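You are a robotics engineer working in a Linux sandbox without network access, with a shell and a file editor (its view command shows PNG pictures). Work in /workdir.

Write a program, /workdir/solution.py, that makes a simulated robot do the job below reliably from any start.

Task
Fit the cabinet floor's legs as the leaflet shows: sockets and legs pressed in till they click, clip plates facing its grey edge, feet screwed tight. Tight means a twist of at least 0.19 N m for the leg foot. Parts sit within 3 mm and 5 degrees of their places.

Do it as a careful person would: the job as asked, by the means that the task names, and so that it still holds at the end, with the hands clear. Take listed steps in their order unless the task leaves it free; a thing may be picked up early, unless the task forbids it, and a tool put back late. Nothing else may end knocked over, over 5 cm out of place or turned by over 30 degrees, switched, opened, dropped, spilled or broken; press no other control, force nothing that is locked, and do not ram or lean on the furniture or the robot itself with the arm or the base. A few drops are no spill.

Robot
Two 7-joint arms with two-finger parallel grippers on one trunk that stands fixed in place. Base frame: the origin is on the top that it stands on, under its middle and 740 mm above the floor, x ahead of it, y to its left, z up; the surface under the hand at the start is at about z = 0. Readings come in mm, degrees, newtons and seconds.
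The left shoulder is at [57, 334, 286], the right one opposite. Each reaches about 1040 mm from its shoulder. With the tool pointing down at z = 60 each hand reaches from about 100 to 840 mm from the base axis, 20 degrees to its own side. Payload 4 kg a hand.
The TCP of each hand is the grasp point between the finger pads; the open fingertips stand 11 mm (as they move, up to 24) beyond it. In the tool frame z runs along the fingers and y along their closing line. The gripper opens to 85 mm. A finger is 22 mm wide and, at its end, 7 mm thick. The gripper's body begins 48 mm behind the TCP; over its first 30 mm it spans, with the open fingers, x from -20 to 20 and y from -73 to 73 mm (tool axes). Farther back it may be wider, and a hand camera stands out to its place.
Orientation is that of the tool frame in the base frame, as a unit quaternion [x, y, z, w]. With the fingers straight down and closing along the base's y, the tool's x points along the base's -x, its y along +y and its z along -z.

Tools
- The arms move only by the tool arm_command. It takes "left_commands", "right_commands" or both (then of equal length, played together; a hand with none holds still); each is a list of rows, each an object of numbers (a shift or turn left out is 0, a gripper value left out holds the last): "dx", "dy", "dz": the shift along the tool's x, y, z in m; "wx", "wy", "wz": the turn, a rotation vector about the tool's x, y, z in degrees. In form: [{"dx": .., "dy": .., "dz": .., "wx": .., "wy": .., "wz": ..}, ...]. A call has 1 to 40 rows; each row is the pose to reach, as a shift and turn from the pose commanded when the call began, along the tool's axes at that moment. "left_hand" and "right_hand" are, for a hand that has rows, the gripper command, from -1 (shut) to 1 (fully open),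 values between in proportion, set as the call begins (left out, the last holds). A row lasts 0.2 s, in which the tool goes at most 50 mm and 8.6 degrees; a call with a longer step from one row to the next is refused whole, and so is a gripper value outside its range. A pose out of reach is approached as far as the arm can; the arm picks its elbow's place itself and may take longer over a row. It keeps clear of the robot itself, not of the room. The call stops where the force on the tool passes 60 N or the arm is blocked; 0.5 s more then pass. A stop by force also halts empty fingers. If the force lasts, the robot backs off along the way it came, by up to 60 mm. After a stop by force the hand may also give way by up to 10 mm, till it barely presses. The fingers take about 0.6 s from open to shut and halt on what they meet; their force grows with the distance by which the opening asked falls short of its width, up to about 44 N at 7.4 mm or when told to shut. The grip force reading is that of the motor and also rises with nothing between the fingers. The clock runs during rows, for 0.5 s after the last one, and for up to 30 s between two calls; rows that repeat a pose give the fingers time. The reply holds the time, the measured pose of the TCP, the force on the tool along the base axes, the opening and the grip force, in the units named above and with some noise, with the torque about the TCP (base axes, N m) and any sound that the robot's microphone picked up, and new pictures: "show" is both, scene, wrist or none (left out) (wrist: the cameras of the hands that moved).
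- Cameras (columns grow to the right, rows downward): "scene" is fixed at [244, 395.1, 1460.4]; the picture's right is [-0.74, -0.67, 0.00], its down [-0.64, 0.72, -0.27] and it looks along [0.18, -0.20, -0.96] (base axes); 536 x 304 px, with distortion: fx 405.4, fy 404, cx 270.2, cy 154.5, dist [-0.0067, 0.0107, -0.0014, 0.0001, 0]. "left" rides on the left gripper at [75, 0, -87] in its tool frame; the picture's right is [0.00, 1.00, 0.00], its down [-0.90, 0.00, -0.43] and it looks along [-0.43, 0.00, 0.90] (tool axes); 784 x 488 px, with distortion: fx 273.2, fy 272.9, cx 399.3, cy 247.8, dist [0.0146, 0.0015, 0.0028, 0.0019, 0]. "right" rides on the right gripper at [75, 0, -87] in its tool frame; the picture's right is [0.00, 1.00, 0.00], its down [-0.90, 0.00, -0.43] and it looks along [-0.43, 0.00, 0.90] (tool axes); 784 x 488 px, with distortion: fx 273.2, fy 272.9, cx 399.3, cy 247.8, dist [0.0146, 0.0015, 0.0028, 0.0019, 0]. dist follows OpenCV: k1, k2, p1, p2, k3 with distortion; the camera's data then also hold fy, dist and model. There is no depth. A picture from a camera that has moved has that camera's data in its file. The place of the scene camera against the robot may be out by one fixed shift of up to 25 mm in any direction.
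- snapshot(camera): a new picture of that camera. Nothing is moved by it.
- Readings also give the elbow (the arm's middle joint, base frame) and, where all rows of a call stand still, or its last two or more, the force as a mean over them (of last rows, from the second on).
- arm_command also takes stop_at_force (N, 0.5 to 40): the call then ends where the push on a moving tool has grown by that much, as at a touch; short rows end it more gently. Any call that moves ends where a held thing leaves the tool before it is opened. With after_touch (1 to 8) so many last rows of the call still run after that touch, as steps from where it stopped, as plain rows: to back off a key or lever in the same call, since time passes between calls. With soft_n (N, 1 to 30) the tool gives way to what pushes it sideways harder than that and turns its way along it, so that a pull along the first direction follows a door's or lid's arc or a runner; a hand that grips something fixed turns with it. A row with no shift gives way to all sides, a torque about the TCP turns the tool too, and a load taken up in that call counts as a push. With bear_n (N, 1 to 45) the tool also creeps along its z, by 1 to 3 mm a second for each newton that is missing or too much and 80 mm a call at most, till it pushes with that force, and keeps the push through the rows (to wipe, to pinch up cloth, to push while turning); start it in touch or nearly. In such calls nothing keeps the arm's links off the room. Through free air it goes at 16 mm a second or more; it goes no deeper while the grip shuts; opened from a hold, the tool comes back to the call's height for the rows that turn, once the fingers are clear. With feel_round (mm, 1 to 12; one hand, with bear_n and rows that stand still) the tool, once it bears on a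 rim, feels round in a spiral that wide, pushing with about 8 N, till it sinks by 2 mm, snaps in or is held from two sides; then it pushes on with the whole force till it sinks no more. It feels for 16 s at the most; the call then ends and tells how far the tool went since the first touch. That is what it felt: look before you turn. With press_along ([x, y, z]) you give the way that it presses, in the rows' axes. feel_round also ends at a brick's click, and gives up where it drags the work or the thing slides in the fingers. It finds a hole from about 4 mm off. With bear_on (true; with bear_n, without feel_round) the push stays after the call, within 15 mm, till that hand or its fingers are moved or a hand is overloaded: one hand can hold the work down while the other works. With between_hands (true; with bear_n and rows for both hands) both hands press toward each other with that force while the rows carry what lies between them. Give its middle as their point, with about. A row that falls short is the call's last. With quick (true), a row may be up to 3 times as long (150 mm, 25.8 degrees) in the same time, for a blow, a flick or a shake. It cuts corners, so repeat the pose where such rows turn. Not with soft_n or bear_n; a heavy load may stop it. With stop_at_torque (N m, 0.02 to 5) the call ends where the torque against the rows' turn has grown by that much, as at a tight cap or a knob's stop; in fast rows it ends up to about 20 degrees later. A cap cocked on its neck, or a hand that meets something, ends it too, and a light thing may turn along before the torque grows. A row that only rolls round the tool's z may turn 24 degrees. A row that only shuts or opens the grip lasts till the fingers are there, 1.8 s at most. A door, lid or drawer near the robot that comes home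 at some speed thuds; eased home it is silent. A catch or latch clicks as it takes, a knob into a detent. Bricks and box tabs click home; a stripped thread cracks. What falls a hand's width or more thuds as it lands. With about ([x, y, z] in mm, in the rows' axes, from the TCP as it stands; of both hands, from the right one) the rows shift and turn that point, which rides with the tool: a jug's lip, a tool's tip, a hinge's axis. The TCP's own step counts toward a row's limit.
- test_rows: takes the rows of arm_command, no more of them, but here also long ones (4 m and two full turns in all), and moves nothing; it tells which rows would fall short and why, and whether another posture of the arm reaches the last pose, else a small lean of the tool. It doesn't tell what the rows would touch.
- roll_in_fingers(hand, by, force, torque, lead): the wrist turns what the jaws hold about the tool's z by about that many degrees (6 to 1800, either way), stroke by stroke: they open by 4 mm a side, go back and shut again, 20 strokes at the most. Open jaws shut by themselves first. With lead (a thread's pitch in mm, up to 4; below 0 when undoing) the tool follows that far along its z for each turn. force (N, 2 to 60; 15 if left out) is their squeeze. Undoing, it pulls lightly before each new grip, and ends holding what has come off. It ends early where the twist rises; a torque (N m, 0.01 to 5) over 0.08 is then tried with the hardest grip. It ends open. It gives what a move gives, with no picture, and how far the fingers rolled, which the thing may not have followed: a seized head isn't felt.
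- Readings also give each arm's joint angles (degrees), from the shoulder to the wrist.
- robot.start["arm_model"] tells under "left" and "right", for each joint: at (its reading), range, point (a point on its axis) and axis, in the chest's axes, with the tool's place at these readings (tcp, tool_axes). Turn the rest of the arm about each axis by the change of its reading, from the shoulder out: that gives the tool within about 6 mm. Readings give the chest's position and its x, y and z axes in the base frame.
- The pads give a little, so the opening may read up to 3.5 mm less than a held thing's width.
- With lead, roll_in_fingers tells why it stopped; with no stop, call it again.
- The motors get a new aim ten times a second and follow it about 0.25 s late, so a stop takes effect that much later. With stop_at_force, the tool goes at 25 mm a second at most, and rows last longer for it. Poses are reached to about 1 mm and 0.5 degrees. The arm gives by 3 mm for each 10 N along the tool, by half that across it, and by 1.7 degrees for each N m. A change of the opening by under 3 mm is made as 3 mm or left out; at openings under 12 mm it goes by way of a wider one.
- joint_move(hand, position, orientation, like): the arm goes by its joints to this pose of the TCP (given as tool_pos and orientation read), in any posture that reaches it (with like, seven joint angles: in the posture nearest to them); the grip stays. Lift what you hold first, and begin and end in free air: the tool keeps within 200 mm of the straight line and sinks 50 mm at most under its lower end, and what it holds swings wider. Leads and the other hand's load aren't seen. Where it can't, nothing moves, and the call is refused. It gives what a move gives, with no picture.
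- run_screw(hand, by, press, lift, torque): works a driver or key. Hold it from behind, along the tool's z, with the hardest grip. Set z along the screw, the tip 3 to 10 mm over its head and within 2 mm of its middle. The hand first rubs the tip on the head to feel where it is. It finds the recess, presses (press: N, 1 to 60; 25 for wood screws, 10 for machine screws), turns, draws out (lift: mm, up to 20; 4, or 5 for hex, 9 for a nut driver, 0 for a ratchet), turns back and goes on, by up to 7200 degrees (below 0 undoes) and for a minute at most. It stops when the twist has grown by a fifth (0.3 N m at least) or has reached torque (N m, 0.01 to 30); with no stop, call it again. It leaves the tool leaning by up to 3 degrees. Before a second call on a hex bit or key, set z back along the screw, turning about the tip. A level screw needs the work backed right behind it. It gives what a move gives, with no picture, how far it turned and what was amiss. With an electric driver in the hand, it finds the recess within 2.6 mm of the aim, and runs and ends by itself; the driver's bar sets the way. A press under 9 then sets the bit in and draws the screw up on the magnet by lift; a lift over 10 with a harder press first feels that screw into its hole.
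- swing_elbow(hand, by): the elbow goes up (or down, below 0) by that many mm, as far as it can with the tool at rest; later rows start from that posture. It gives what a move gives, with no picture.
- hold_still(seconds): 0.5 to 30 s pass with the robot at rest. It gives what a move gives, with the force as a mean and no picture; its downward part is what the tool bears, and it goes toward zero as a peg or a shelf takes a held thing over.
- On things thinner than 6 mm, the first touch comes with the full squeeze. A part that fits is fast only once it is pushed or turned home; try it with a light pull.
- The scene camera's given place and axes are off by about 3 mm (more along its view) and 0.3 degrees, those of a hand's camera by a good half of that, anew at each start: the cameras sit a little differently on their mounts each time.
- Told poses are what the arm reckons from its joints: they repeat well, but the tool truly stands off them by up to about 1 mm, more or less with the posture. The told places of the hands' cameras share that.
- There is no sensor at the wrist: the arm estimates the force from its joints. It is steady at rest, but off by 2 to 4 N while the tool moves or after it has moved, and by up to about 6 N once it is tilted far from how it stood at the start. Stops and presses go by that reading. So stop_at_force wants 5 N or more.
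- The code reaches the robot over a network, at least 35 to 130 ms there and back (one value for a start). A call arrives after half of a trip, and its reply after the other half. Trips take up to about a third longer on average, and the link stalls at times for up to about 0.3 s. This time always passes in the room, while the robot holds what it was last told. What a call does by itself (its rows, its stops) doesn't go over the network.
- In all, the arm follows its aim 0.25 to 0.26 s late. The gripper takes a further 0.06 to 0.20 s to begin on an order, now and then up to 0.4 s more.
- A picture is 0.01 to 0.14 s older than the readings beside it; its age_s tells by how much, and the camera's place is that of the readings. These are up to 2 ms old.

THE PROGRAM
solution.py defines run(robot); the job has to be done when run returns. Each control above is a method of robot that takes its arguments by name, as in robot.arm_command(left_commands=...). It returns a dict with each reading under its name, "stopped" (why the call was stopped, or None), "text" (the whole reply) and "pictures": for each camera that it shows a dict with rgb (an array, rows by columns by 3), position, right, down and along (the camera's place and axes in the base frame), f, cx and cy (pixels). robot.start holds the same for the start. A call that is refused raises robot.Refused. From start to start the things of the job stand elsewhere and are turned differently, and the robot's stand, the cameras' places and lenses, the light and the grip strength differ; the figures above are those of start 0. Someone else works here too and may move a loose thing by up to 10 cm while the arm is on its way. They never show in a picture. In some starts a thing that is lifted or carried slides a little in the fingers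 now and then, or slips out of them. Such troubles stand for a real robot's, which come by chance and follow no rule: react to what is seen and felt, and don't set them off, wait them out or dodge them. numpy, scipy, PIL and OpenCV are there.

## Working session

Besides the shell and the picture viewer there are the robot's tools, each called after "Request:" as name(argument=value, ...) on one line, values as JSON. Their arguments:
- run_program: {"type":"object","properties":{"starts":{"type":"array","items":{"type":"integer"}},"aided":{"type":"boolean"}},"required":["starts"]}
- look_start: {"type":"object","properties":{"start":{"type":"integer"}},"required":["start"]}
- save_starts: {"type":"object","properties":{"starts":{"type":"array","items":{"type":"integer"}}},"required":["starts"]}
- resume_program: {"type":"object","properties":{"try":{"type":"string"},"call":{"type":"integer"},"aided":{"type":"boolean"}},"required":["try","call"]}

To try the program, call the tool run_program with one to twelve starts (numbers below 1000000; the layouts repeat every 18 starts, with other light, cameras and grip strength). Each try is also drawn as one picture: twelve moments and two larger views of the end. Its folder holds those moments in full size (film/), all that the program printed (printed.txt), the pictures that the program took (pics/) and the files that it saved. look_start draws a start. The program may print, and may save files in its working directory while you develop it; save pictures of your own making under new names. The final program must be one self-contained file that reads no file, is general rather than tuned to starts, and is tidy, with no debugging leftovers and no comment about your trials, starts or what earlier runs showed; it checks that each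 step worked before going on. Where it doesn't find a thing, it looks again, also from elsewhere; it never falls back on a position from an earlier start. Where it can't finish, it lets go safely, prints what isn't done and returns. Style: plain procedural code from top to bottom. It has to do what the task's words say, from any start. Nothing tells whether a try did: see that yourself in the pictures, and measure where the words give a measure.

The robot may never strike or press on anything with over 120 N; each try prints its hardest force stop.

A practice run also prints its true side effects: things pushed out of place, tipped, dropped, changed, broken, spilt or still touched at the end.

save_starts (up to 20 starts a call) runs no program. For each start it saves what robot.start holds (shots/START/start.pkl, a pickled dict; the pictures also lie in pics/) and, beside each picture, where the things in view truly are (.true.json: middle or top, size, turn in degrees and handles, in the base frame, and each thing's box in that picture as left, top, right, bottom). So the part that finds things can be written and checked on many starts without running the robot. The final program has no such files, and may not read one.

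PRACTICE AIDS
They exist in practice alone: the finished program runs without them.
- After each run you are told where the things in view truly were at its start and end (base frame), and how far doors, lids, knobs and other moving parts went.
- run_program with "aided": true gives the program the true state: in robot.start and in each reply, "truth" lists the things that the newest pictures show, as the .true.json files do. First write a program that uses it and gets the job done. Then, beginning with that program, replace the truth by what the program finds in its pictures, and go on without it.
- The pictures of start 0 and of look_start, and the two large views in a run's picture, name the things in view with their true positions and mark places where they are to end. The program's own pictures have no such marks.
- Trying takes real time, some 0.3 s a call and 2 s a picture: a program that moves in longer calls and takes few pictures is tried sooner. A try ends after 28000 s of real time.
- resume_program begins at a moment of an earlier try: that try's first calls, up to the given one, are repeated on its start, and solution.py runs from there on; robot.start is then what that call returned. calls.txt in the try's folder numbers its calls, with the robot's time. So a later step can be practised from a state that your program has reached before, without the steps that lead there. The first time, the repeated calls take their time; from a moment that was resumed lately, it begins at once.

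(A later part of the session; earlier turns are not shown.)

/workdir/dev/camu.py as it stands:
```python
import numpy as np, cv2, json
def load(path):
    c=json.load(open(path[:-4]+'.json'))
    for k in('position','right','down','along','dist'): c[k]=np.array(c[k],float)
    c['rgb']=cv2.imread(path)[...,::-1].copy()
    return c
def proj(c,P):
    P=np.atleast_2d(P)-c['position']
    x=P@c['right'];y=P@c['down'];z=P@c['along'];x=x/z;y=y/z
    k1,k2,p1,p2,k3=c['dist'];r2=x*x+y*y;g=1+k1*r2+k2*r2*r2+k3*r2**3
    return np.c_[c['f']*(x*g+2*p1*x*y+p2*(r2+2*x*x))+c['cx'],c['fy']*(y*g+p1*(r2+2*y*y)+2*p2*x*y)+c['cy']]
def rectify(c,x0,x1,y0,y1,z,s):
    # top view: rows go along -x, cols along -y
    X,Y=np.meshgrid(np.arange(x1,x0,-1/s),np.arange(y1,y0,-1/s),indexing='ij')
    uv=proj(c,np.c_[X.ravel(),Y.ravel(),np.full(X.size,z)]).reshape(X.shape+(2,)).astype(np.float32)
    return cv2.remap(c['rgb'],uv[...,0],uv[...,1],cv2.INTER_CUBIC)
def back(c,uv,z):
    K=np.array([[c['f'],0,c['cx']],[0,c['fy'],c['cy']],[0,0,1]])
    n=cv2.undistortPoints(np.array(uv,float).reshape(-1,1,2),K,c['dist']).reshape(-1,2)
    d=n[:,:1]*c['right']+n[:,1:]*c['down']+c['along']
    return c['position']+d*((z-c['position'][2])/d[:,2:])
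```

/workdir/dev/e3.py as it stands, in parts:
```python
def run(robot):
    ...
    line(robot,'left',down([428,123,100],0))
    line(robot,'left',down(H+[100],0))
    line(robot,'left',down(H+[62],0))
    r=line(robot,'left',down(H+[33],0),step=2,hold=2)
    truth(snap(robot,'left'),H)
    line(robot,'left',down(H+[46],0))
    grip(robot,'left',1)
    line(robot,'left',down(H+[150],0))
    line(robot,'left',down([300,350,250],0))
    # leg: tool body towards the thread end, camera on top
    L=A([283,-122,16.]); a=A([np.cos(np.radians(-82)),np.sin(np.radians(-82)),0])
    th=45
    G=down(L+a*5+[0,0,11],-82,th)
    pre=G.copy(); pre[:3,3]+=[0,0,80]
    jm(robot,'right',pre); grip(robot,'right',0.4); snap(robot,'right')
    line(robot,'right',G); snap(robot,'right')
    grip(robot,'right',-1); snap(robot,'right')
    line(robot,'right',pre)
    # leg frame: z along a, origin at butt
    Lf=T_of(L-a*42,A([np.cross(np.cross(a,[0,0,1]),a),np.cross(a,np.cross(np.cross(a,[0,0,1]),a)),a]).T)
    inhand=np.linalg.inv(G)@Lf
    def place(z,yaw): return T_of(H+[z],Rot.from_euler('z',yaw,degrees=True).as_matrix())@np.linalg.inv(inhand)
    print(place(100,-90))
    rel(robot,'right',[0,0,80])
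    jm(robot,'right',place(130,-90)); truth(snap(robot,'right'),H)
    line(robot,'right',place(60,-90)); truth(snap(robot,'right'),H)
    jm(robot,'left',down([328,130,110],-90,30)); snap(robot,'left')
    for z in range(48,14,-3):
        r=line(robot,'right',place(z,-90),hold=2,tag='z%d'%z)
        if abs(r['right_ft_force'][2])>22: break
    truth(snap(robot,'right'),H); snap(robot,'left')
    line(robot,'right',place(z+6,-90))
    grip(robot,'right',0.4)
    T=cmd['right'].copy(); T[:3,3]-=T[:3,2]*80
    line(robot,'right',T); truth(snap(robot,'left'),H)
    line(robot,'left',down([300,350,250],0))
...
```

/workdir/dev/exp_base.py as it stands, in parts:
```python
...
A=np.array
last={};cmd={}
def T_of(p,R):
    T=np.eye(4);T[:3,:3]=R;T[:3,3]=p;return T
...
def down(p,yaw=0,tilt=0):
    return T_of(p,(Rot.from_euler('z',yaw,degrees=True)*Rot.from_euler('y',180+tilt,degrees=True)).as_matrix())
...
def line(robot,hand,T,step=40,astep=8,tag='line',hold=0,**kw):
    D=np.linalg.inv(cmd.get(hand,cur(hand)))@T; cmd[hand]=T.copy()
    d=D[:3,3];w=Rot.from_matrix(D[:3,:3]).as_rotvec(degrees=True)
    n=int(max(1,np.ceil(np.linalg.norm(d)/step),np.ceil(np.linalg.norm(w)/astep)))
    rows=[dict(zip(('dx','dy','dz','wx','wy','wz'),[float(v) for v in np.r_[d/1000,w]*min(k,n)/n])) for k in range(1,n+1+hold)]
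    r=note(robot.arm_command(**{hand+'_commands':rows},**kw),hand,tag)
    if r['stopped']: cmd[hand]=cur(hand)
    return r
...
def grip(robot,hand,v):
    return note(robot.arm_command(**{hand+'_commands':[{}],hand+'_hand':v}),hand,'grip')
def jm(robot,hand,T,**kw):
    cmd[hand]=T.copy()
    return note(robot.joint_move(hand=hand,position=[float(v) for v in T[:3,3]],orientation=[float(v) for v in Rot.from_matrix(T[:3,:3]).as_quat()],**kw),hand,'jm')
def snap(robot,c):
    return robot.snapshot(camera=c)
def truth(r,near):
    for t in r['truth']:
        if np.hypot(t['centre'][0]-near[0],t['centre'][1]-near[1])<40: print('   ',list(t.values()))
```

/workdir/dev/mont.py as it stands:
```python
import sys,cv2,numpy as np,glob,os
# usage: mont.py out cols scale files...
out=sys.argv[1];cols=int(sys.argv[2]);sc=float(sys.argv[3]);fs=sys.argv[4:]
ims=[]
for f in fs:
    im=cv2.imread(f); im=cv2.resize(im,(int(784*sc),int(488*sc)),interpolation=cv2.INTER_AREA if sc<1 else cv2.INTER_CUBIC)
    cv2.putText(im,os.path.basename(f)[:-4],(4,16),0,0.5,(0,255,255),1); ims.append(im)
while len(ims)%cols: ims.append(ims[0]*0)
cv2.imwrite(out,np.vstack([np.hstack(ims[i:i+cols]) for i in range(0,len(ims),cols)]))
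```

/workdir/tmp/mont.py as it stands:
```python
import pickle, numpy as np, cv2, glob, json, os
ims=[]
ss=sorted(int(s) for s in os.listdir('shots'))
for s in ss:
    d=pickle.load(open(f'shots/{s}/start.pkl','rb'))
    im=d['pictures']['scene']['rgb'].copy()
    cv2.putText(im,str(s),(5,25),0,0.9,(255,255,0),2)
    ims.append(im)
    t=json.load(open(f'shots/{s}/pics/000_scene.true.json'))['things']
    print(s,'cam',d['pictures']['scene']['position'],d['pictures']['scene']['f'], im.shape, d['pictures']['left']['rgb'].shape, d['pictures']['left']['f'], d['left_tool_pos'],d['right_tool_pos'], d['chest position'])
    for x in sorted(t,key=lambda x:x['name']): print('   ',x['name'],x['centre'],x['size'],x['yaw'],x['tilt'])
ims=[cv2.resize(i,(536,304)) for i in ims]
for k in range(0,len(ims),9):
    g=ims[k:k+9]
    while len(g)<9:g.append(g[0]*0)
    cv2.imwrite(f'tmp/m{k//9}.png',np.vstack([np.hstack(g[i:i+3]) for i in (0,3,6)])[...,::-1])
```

View /workdir/tmp/a.png

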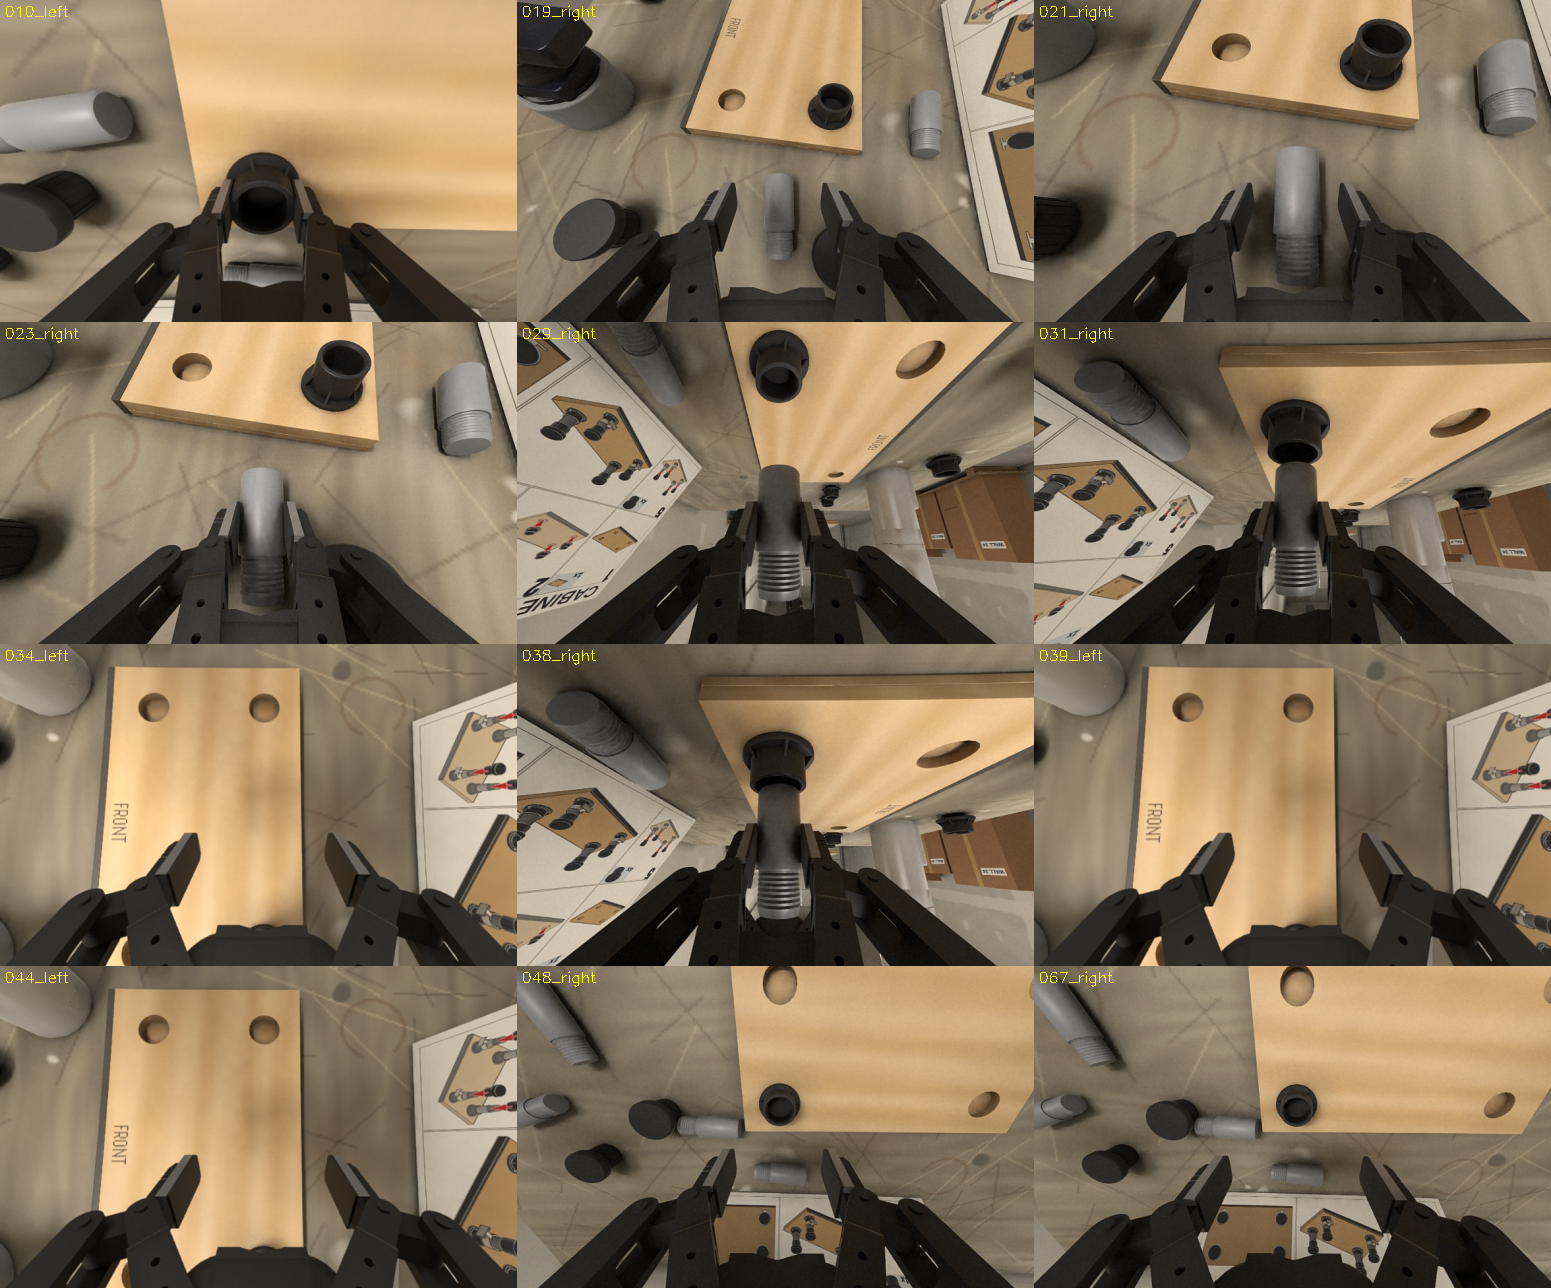

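```bash
cd /workdir; python3 - <<'E'
s=open('dev/e3.py').read()
s=s.replace("L=A([283,-122,16.]); a=A([np.cos(np.radians(-82)),np.sin(np.radians(-82)),0])","L=A([237,-238,16.]); a=A([np.cos(np.radians(17)),np.sin(np.radians(17)),0])")
s=s.replace("G=down(L+a*5+[0,0,11],-82,th)","G=down(L+a*5+[0,0,12],17,th)")
s=s.replace("jm(robot,'right',pre); grip(robot,'right',0.4); snap(robot,'right')","grip(robot,'right',0.2); jm(robot,'right',pre); snap(robot,'right')")
s=s.replace("    print(place(100,-90))\n","")
s=s.replace("jm(robot,'left',down([328,130,110],-90,30)); snap(robot,'left')","line(robot,'left',down([300,200,250],45));line(robot,'left',down([328,180,130],90,40)); snap(robot,'left')")
s=s.replace("line(robot,'left',down([300,350,250],0))\n    jm","line(robot,'left',down([300,350,250],0))\n    jm")
s=s.replace("    for z in range(48,14,-3):","    for z in range(48,5,-3):")
s+='''
    line(robot,'right',down([300,-200,250],0))
    # clip
    C=A([352,455,0.])+7.5*A([np.cos(np.radians(72)),np.sin(np.radians(72)),0])
    line(robot,'left',down(C+[0,0,100],72)); snap(robot,'left')
    line(robot,'left',down(C+[0,0,26],72)); 
    grip(robot,'left',-1); snap(robot,'left')
    line(robot,'left',down(C+[0,0,170],72))
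    line(robot,'left',down(H+[170],0)); truth(snap(robot,'left'),H)
    for z in range(136,55,-5):
        r=line(robot,'left',down(H+[z],0),hold=1,tag='z%d'%z)
        if abs(r['left_ft_force'][2])>15: break
    truth(snap(robot,'left'),H)
    line(robot,'left',down(H+[z+4],0))
    grip(robot,'left',0.5)
    line(robot,'left',down(H+[170],0)); truth(snap(robot,'left'),H)
    line(robot,'left',down([300,350,250],0))
    F=A([423,-269,0.])
    line(robot,'right',down(F+[0,0,100],0)); snap(robot,'right')
    line(robot,'right',down(F+[0,0,45],0)); 
    grip(robot,'right',-1); snap(robot,'right')
    line(robot,'right',down(F+[0,0,190],0))
    line(robot,'right',down(H+[190],0)); truth(snap(robot,'right'),H)
    line(robot,'left',down([300,200,250],45));line(robot,'left',down([328,150,130],90,70)); snap(robot,'left')
    for z in range(160,100,-3):
        r=line(robot,'right',down(H+[z],0),hold=1,tag='z%d'%z)
        if abs(r['right_ft_force'][2])>10: break
    truth(snap(robot,'left'),H)
'''
open('dev/e4.py','w').write(s)
E
cat dev/exp_base.py dev/e4.py > solution.py
```

```text
(no output)
```

Request:
run_program(starts=[1], aided=true)

```text
start 1: the program crashed; ended at 28 s after 22 calls; force stops 0; side effects: legs leg3 is still touched; picture: runs/007_start1/film.png
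truly, at the start (base frame, mm): toe kick clip middle [352.0, 455.0, 9.0], turned -18.0 degrees; toe kick clip middle [280.0, 541.0, 9.0], turned -144.0 degrees; leg socket middle [173.0, 425.0, 18.0], turned -14.0 degrees; cabinet leg middle [283.0, -122.0, 16.0], turned -82.0 degrees; leg foot middle [160.0, -321.0, 21.0], turned -59.0 degrees; leg socket middle [160.0, 532.0, 18.0], turned 30.0 degrees; cabinet leg middle [451.0, 16.0, 16.0], turned -96.0 degrees; leg foot middle [109.0, -160.0, 21.0], turned -123.0 degrees; leg socket middle [428.0, 123.0, 18.0], turned 137.0 degrees; cabinet leg middle [343.0, -328.0, 16.0], turned 108.0 degrees; leg foot middle [423.0, -269.0, 21.0], turned 161.0 degrees; leg socket middle [-12.0, 241.0, 18.0], turned 29.0 degrees; cabinet leg middle [237.0, -238.0, 16.0], turned 17.0 degrees; leg foot middle [345.0, -152.0, 21.0], turned -32.0 degrees; leaflet middle [603.0, 63.0, 133.0], turned -92.0 degrees; cabinet floor middle [257.0, 150.0, 10.0], turned -90.0 degrees
truly, at the end (base frame, mm): toe kick clip middle [352.0, 455.0, 9.0], turned -18.0 degrees; toe kick clip middle [280.0, 541.0, 9.0], turned -144.0 degrees; leg socket middle [173.0, 425.0, 18.0], turned -14.0 degrees; cabinet leg middle [283.0, -122.0, 16.0], turned -82.0 degrees; leg foot middle [160.0, -321.0, 21.0], turned -59.0 degrees; leg socket middle [160.0, 532.0, 18.0], turned 30.0 degrees; cabinet leg middle [451.0, 16.0, 16.0], turned -96.0 degrees; leg foot middle [109.0, -160.0, 21.0], turned -123.0 degrees; leg socket middle [329.0, 15.0, 29.0], turned 137.0 degrees; cabinet leg middle [343.0, -328.0, 16.0], turned 108.0 degrees; leg foot middle [423.0, -269.0, 21.0], turned 161.0 degrees; leg socket middle [-12.0, 241.0, 18.0], turned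 29.0 degrees; cabinet leg middle [237.0, -238.0, 177.0], turned -60.0 degrees; leg foot middle [345.0, -152.0, 21.0], turned -32.0 degrees; cabinet floor middle [257.0, 150.0, 10.0], turned -90.0 degrees; leaflet middle [603.0, 63.0, 133.0], turned -92.0 degrees
15, 0.02, 0.06] gap 40.8 44.8 None [] []
line 5.5 [428.3, 122.7, 100.4] F [0.1, -0.7, -0.8] T [0.11, -0.15, 0.12] gap 40.8 44.8 None [] []
line 6.9 [327.4, 14.3, 100.3] F [-1.1, -0.6, -0.6] T [0.04, -0.36, 0.02] gap 40.8 45.3 None [] []
line 7.6 [328.1, 14.2, 61.8] F [-0.8, -0.9, -1.7] T [0.06, -0.23, 0.0] gap 40.8 45.3 None [] []
line 11.6 [329.0, 14.7, 47.7] F [-3.1, 5.4, 32.7] T [0.25, 0.02, 0.12] gap 40.8 45.2 None ['heard: snap'] ['heard']
    ['leg socket', [329.0, 15.0, 29.0], [56.0, 56.0, 36.0], 137.0, 0, [11.0, 47.0]]
line 12.4 [329.0, 14.7, 47.7] F [0.4, 0.4, 4.6] T [0.1, -0.19, 0.13] gap 40.8 45.1 None [] []
grip 14.0 [328.9, 14.8, 47.7] F [-0.4, -0.8, -0.1] T [0.09, -0.17, 0.12] gap 84.7 0.0 None [] []
line 15.3 [327.6, 15.1, 150.6] F [0.4, -0.4, -0.9] T [-0.03, 0.08, 0.05] gap 84.7 0.0 None [] []
line 19.5 [299.9, 349.5, 250.3] F [-0.2, -1.8, -1.3] T [0.25, -0.18, -0.23] gap 84.7 0.1 None [] []
grip 20.6 [474.3, -266.6, 344.0] F [0.1, 0.0, -0.1] T [-0.01, -0.01, 0.01] gap 51.1 0.1 None [] []
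jm 22.8 [241.5, -236.9, 107.4] F [0.1, 0.3, 2.5] T [0.17, -0.27, 0.12] gap 51.1 0.0 None [] []
line 24.0 [241.7, -236.6, 27.4] F [-1.5, -0.6, 2.4] T [0.22, -0.25, 0.14] gap 51.1 0.1 None [] []
grip 25.5 [241.9, -236.6, 27.7] F [-1.7, -0.4, 2.7] T [0.22, -0.27, 0.15] gap 31.9 44.7 None [] []
line 26.5 [241.4, -237.1, 108.6] F [-0.6, 0.4, 0.6] T [0.08, 0.09, 0.19] gap 31.9 45.0 None [] []
line 27.4 [241.6, -236.9, 188.1] F [-0.6, -1.0, 0.3] T [0.09, -0.05, -0.08] gap 31.9 44.3 None [] []
Traceback (most recent call last):
  File "solution.py", line 66, in run
    jm(robot,'right',place(130,-90)); truth(snap(robot,'right'),H)
    ~~^^^^^^^^^^^^^^^^^^^^^^^^^^^^^^
  File "solution.py", line 31, in jm
    return note(robot.joint_move(hand=hand,position=[float(v) for v in T[:3,3]],orientation=[float(v) for v in Rot.from_matrix(T[:3,:3]).as_quat()],**kw),hand,'jm')
                ~~~~~~~~~~~~~~~~^^^^^^^^^^^^^^^^^^^^^^^^^^^^^^^^^^^^^^^^^^^^^^^^^^^^^^^^^^^^^^^^^^^^^^^^^^^^^^^^^^^^^^^^^^^^^^^^^^^^^^^^^^^^^^^^^^^^^^^^^
Refused: it found no way there; nothing moved
```

```bash
cd /workdir; cut -c1-150 runs/007_start1/printed.txt | sed -n '12,200p' | sed 's/None \[\] \[\]//'
```

```text
line 19.5 [299.9, 349.5, 250.3] F [-0.2, -1.8, -1.3] T [0.25, -0.18, -0.23] gap 84.7 0.1 
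grip 20.6 [474.3, -266.6, 344.0] F [0.1, 0.0, -0.1] T [-0.01, -0.01, 0.01] gap 51.1 0.1 
jm 22.8 [241.5, -236.9, 107.4] F [0.1, 0.3, 2.5] T [0.17, -0.27, 0.12] gap 51.1 0.0 
line 24.0 [241.7, -236.6, 27.4] F [-1.5, -0.6, 2.4] T [0.22, -0.25, 0.14] gap 51.1 0.1 
grip 25.5 [241.9, -236.6, 27.7] F [-1.7, -0.4, 2.7] T [0.22, -0.27, 0.15] gap 31.9 44.7 
line 26.5 [241.4, -237.1, 108.6] F [-0.6, 0.4, 0.6] T [0.08, 0.09, 0.19] gap 31.9 45.0 
line 27.4 [241.6, -236.9, 188.1] F [-0.6, -1.0, 0.3] T [0.09, -0.05, -0.08] gap 31.9 44.3 
Traceback (most recent call last):
  File "solution.py", line 66, in run
    jm(robot,'right',place(130,-90)); truth(snap(robot,'right'),H)
    ~~^^^^^^^^^^^^^^^^^^^^^^^^^^^^^^
  File "solution.py", line 31, in jm
    return note(robot.joint_move(hand=hand,position=[float(v) for v in T[:3,3]],orientation=[float(v) for v in Rot.from_matrix(T[:3,:3]).as_quat()],**
                ~~~~~~~~~~~~~~~~^^^^^^^^^^^^^^^^^^^^^^^^^^^^^^^^^^^^^^^^^^^^^^^^^^^^^^^^^^^^^^^^^^^^^^^^^^^^^^^^^^^^^^^^^^^^^^^^^^^^^^^^^^^^^^^^^^^^^^
Refused: it found no way there; nothing moved
```

```bash
cd /workdir; python3 - <<'E'
import pickle,numpy as np
from scipy.spatial.transform import Rotation as Rot
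np.set_printoptions(precision=3,suppress=True,linewidth=150)
for s in (0,1,7):
  d=pickle.load(open(f'shots/{s}/start.pkl','rb'))
  for h in('left','right'):
    m=d['arm_model'][h]
    T=np.eye(4);pts=[];ax=[]
    for q,p,a in zip(m['at'],m['point'],m['axis']):
        a=np.array(a);a/=np.linalg.norm(a);p=np.array(p)
        pts.append(T[:3,:3]@p+T[:3,3]);ax.append(T[:3,:3]@a)
        M=np.eye(4);M[:3,:3]=Rot.from_rotvec(-q*a,degrees=True).as_matrix();M[:3,3]=p-M[:3,:3]@p
        T=T@M
    if s!=1: print(s,h,'\n',np.c_[pts,ax],'\n',T[:3,:3]@m['tcp']+T[:3,3],(T[:3,:3]@np.array(m['tool_axes']).T).T.ravel())
E
```

```text
0 left 
 [[  60.     330.    -128.3      0.       0.      -1.   ]
 [  59.973  335.404    0.      -0.       1.       0.   ]
 [  60.031  341.718  210.401    0.      -0.       1.   ]
 [  60.004  335.275  420.815   -0.       1.       0.   ]
 [  60.057  328.876  629.261    0.      -0.       1.   ]
 [  60.062  328.711  735.215    0.       1.       0.   ]
 [  60.138  328.559  902.615   -0.      -0.       1.   ]] 
 [  60.125  328.627 1044.715] [-1.  0. -0. -0. -1. -0. -0. -0.  1.]
0 right 
 [[  60.    -330.    -128.3      0.       0.       1.   ]
 [  59.994 -335.408    0.       0.       1.       0.   ]
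 [  59.954 -341.778  210.456    0.       0.      -1.   ]
 [  60.012 -335.371  420.818    0.       1.       0.   ]
 [  60.013 -329.     629.191   -0.       0.      -1.   ]
 [  60.04  -328.78   735.128    0.       1.      -0.   ]
 [  60.064 -328.657  902.628   -0.       0.      -1.   ]] 
 [  60.094 -328.662 1044.628] [-1.  0.  0. -0. -1. -0.  0. -0.  1.]
7 left 
 [[  60.     330.    -128.3      0.       0.      -1.   ]
 [  59.948  335.346    0.      -0.       1.       0.   ]
 [  59.969  341.791  210.477   -0.      -0.       1.   ]
 [  59.971  335.331  420.8     -0.       1.      -0.   ]
 [  59.95   329.008  629.206   -0.      -0.       1.   ]
 [  59.963  328.831  735.168   -0.       1.      -0.   ]
 [  59.921  328.664  902.568    0.       0.       1.   ]] 
 [  59.953  328.642 1044.668] [-1. -0.  0.  0. -1.  0.  0.  0.  1.]
7 right 
 [[  60.    -330.    -128.3      0.       0.       1.   ]
 [  60.005 -335.323    0.      -0.       1.       0.   ]
 [  59.954 -341.731  210.414    0.      -0.      -1.   ]
 [  59.936 -335.418  420.824   -0.       1.      -0.   ]
 [  59.962 -328.994  629.295    0.       0.      -1.   ]
 [  59.915 -328.839  735.209   -0.       1.       0.   ]
 [  59.965 -328.726  902.71     0.       0.      -1.   ]] 
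 [  60.006 -328.78  1044.71 ] [-1. -0. -0.  0. -1. -0. -0. -0.  1.]
```

```bash
cd /workdir; cat > dev/e5.py <<'E'
def run(robot):
    last.update(robot.start)
    out=[]
    def s(c):
        snap(robot,c); out.append({k:v for k,v in last.items() if k.startswith(('left','right'))})
    R=A([[0,0,1.],[1,0,0],[0,1,0]]).T
    jm(robot,'left',down([330,250,250],0))
    jm(robot,'right',T_of([330,0,330],R)); s('right')
    line(robot,'left',down([330,250,250],-90)); s('right')
    grip(robot,'left',0); 
    line(robot,'right',T_of([330,120,240],R)); s('right')
    line(robot,'left',down([330,250,250],0)); s('right')
    line(robot,'right',T_of([330,-100,400],R)); s('right')
    jm(robot,'right',down([300,-200,300],0))
    # mast from the left hand
    R2=down([0,0,0],-150,60)[:3,:3]
    R2=(Rot.from_euler('z',35,degrees=True)*Rot.from_euler('y',-90,degrees=True)).as_matrix()
    print(R2)
    for p in ([250,150,200],):
        try: jm(robot,'left',T_of(p,R2)); s('left')
        except robot.Refused as e: print(e)
    R2=(Rot.from_euler('z',-40,degrees=True)*Rot.from_euler('y',-90,degrees=True)).as_matrix()
    try: jm(robot,'right',T_of([230,-170,200],R2)); s('right')
    except robot.Refused as e: print(e)
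    pickle.dump(out,open('e5.pkl','wb'))
E
cat dev/exp_base.py dev/e5.py > solution.py
```

```text
(no output)
```

Request:
run_program(starts=[1])

```text
start 1: the program ran to its end; ended at 36 s after 17 calls; force stops 0; side effects: none; picture: runs/008_start1/film.png
truly, at the start (base frame, mm): toe kick clip middle [352.0, 455.0, 9.0], turned -18.0 degrees; toe kick clip middle [280.0, 541.0, 9.0], turned -144.0 degrees; leg socket middle [173.0, 425.0, 18.0], turned -14.0 degrees; cabinet leg middle [283.0, -122.0, 16.0], turned -82.0 degrees; leg foot middle [160.0, -321.0, 21.0], turned -59.0 degrees; leg socket middle [160.0, 532.0, 18.0], turned 30.0 degrees; cabinet leg middle [451.0, 16.0, 16.0], turned -96.0 degrees; leg foot middle [109.0, -160.0, 21.0], turned -123.0 degrees; leg socket middle [428.0, 123.0, 18.0], turned 137.0 degrees; cabinet leg middle [343.0, -328.0, 16.0], turned 108.0 degrees; leg foot middle [423.0, -269.0, 21.0], turned 161.0 degrees; leg socket middle [-12.0, 241.0, 18.0], turned 29.0 degrees; cabinet leg middle [237.0, -238.0, 16.0], turned 17.0 degrees; leg foot middle [345.0, -152.0, 21.0], turned -32.0 degrees; leaflet middle [603.0, 63.0, 133.0], turned -92.0 degrees; cabinet floor middle [257.0, 150.0, 10.0], turned -90.0 degrees
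truly, at the end (base frame, mm): toe kick clip middle [352.0, 455.0, 9.0], turned -18.0 degrees; toe kick clip middle [280.0, 541.0, 9.0], turned -144.0 degrees; leg socket middle [173.0, 425.0, 18.0], turned -14.0 degrees; cabinet leg middle [283.0, -122.0, 16.0], turned -82.0 degrees; leg foot middle [160.0, -321.0, 21.0], turned -59.0 degrees; leg socket middle [160.0, 532.0, 18.0], turned 30.0 degrees; cabinet leg middle [451.0, 16.0, 16.0], turned -96.0 degrees; leg foot middle [109.0, -160.0, 21.0], turned -123.0 degrees; leg socket middle [428.0, 123.0, 18.0], turned 137.0 degrees; cabinet leg middle [343.0, -328.0, 16.0], turned 108.0 degrees; leg foot middle [423.0, -269.0, 21.0], turned 161.0 degrees; leg socket middle [-12.0, 241.0, 18.0], turned 29.0 degrees; cabinet leg middle [237.0, -238.0, 16.0], turned 17.0 degrees; leg foot middle [345.0, -152.0, 21.0], turned -32.0 degrees; cabinet floor middle [257.0, 150.0, 10.0], turned -90.0 degrees; leaflet middle [603.0, 63.0, 133.0], turned -92.0 degrees
jm 3.7 [330.2, 249.9, 249.5] F [1.0, -0.5, -0.3] T [0.1, 0.06, 0.03] gap 85.2 0.1 None [] []
jm 10.7 [330.3, 0.2, 329.5] F [-5.0, 2.7, 4.0] T [-0.48, 0.22, -0.4] gap 85.2 0.2 None [] []
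line 13.7 [330.3, 250.3, 250.2] F [-1.3, -1.8, -0.8] T [0.13, -0.26, -0.03] gap 85.2 0.1 None [] []
grip 15.4 [330.3, 250.3, 250.0] F [-1.3, -1.7, -0.6] T [0.12, -0.28, -0.03] gap 42.7 0.0 None [] []
line 17.8 [329.5, 120.3, 239.7] F [-3.5, 2.7, 3.7] T [-0.36, 0.4, -0.14] gap 85.2 0.1 None [] []
line 20.8 [330.2, 250.1, 250.0] F [-0.8, -0.6, -0.1] T [0.09, -0.29, -0.01] gap 42.7 0.0 None [] []
line 22.9 [329.7, -99.4, 399.9] F [-3.5, 4.5, 1.7] T [-0.06, 0.38, -0.16] gap 85.2 0.1 None [] []
jm 27.6 [300.0, -200.2, 300.3] F [-0.3, -0.7, 0.1] T [0.16, -0.05, -0.01] gap 85.2 0.1 None [] []
[[ 1.11022302e-16 -5.73576436e-01 -8.19152044e-01]
 [ 5.55111512e-17  8.19152044e-01 -5.73576436e-01]
 [ 1.00000000e+00  5.55111512e-17  2.22044605e-16]]
jm 30.9 [250.0, 149.7, 200.2] F [-3.0, 0.5, -0.1] T [-0.39, -0.08, 0.2] gap 42.7 0.0 None [] []
jm 35.7 [229.9, -169.9, 200.0] F [-4.1, 2.0, 4.9] T [-0.22, -0.1, 0.3] gap 85.2 0.1 None [] []
```

```bash
cd /workdir; ls runs/008_start1 runs/008_start1/pics; python3 dev/mont.py tmp/a.png 2 1 $(ls runs/008_start1/pics/*.png | sed -n '4,9p')
```

```text
runs/008_start1:
calls.txt
e5.pkl
film
film.png
pics
printed.txt
solution.py

runs/008_start1/pics:
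000_left.json
000_left.png
000_right.json
000_right.png
000_scene.json
000_scene.png
004_right.json
004_right.png
006_right.json
006_right.png
010_right.json
010_right.png
012_right.json
012_right.png
015_right.json
015_right.png
019_left.json
019_left.png
021_right.json
021_right.png
```

View /workdir/tmp/a.png

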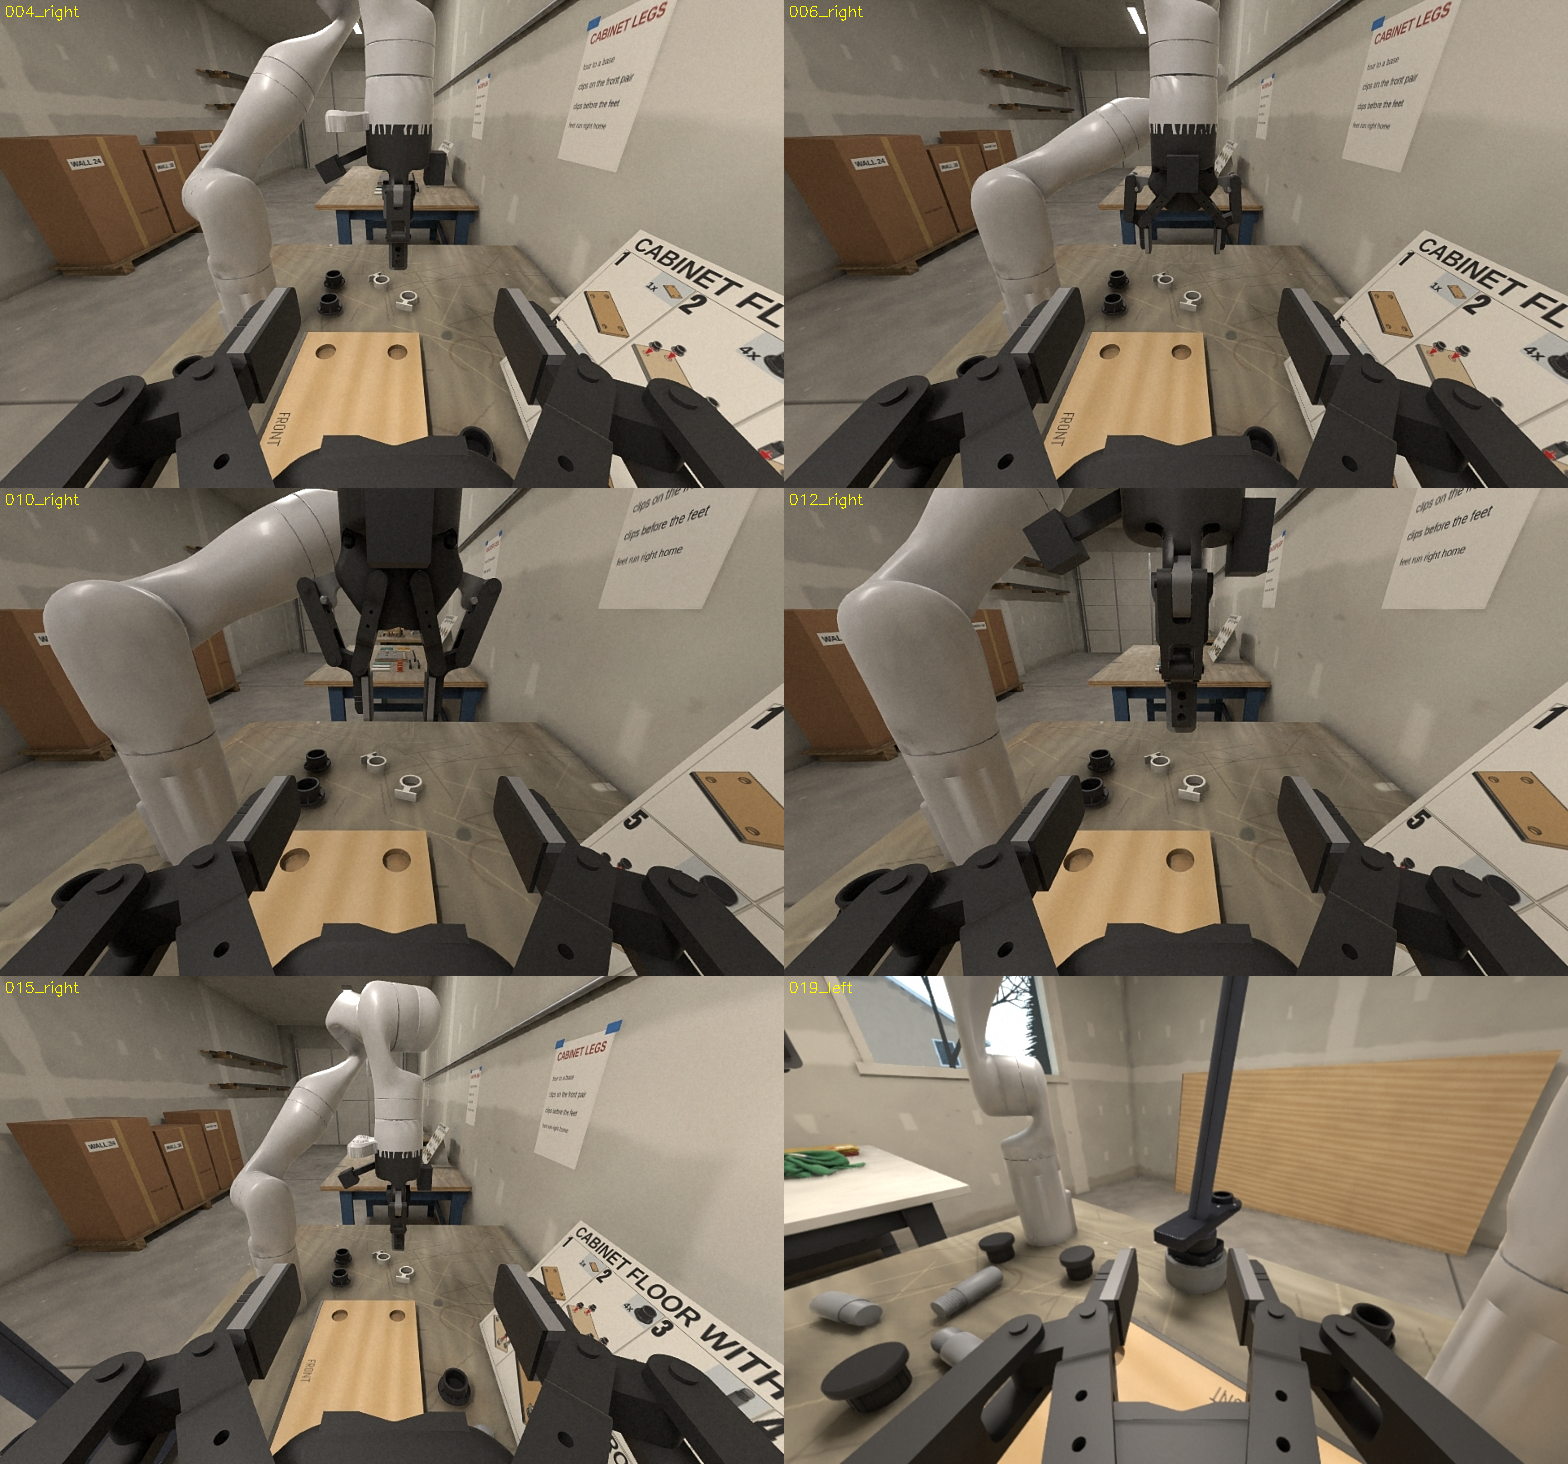

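```bash
cd /workdir; python3 - <<'E'
import sys; sys.path.insert(0,'dev')
from camu import *
def plane(c,o,u,v,ur,vr,s,g=0.6):
    U,V=np.meshgrid(np.arange(ur[0],ur[1],1/s),np.arange(vr[1],vr[0],-1/s))
    P=np.array(o)+U.reshape(-1,1)*np.array(u)+V.reshape(-1,1)*np.array(v)
    uv=proj(c,P).reshape(U.shape+(2,)).astype(np.float32)
    im=cv2.remap(c['rgb'],uv[...,0],uv[...,1],cv2.INTER_CUBIC)
    im=(255*(im/255.)**g).astype(np.uint8)
    st=50
    for a in range(-1000,1500,st):
        if ur[0]<=a<=ur[1]:
            x=int((a-ur[0])*s); cv2.line(im,(x,0),(x,im.shape[0]),(0,255,0),1); cv2.putText(im,str(a),(x+2,12),0,0.4,(255,0,0))
        if vr[0]<=a<=vr[1]:
            y=int((vr[1]-a)*s); cv2.line(im,(0,y),(im.shape[1],y),(0,255,0),1); cv2.putText(im,str(a),(2,y-2),0,0.4,(255,0,0))
    return im
p='runs/008_start1/pics/'
a=plane(load(p+'004_right.png'),[330,250,250],[1,0,0],[0,0,1],(-130,90),(-40,330),2)
b=plane(load(p+'006_right.png'),[330,250,250],[1,0,0],[0,0,1],(-110,110),(-40,330),2)
c=plane(load(p+'010_right.png'),[330,240,250],[1,0,0],[0,0,1],(-90,90),(-40,145),4)
top=np.hstack([a,b,c])
m1=plane(load(p+'019_left.png'),[0,0,0],[1,0,0],[0,0,1],(-200,200),(-20,600),1)
m2=plane(load(p+'021_right.png'),[0,0,0],[1,0,0],[0,0,1],(-200,200),(-20,600),1)
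m3=plane(load(p+'019_left.png'),[0,0,0],[0,1,0],[0,0,1],(-200,200),(-20,600),1)
m4=plane(load(p+'021_right.png'),[0,0,0],[0,1,0],[0,0,1],(-200,200),(-20,600),1)
cv2.imwrite('tmp/a.png',np.vstack([top,np.hstack([m1,m2,m3,m4])])[...,::-1])
E
```

```text
(no output)
```

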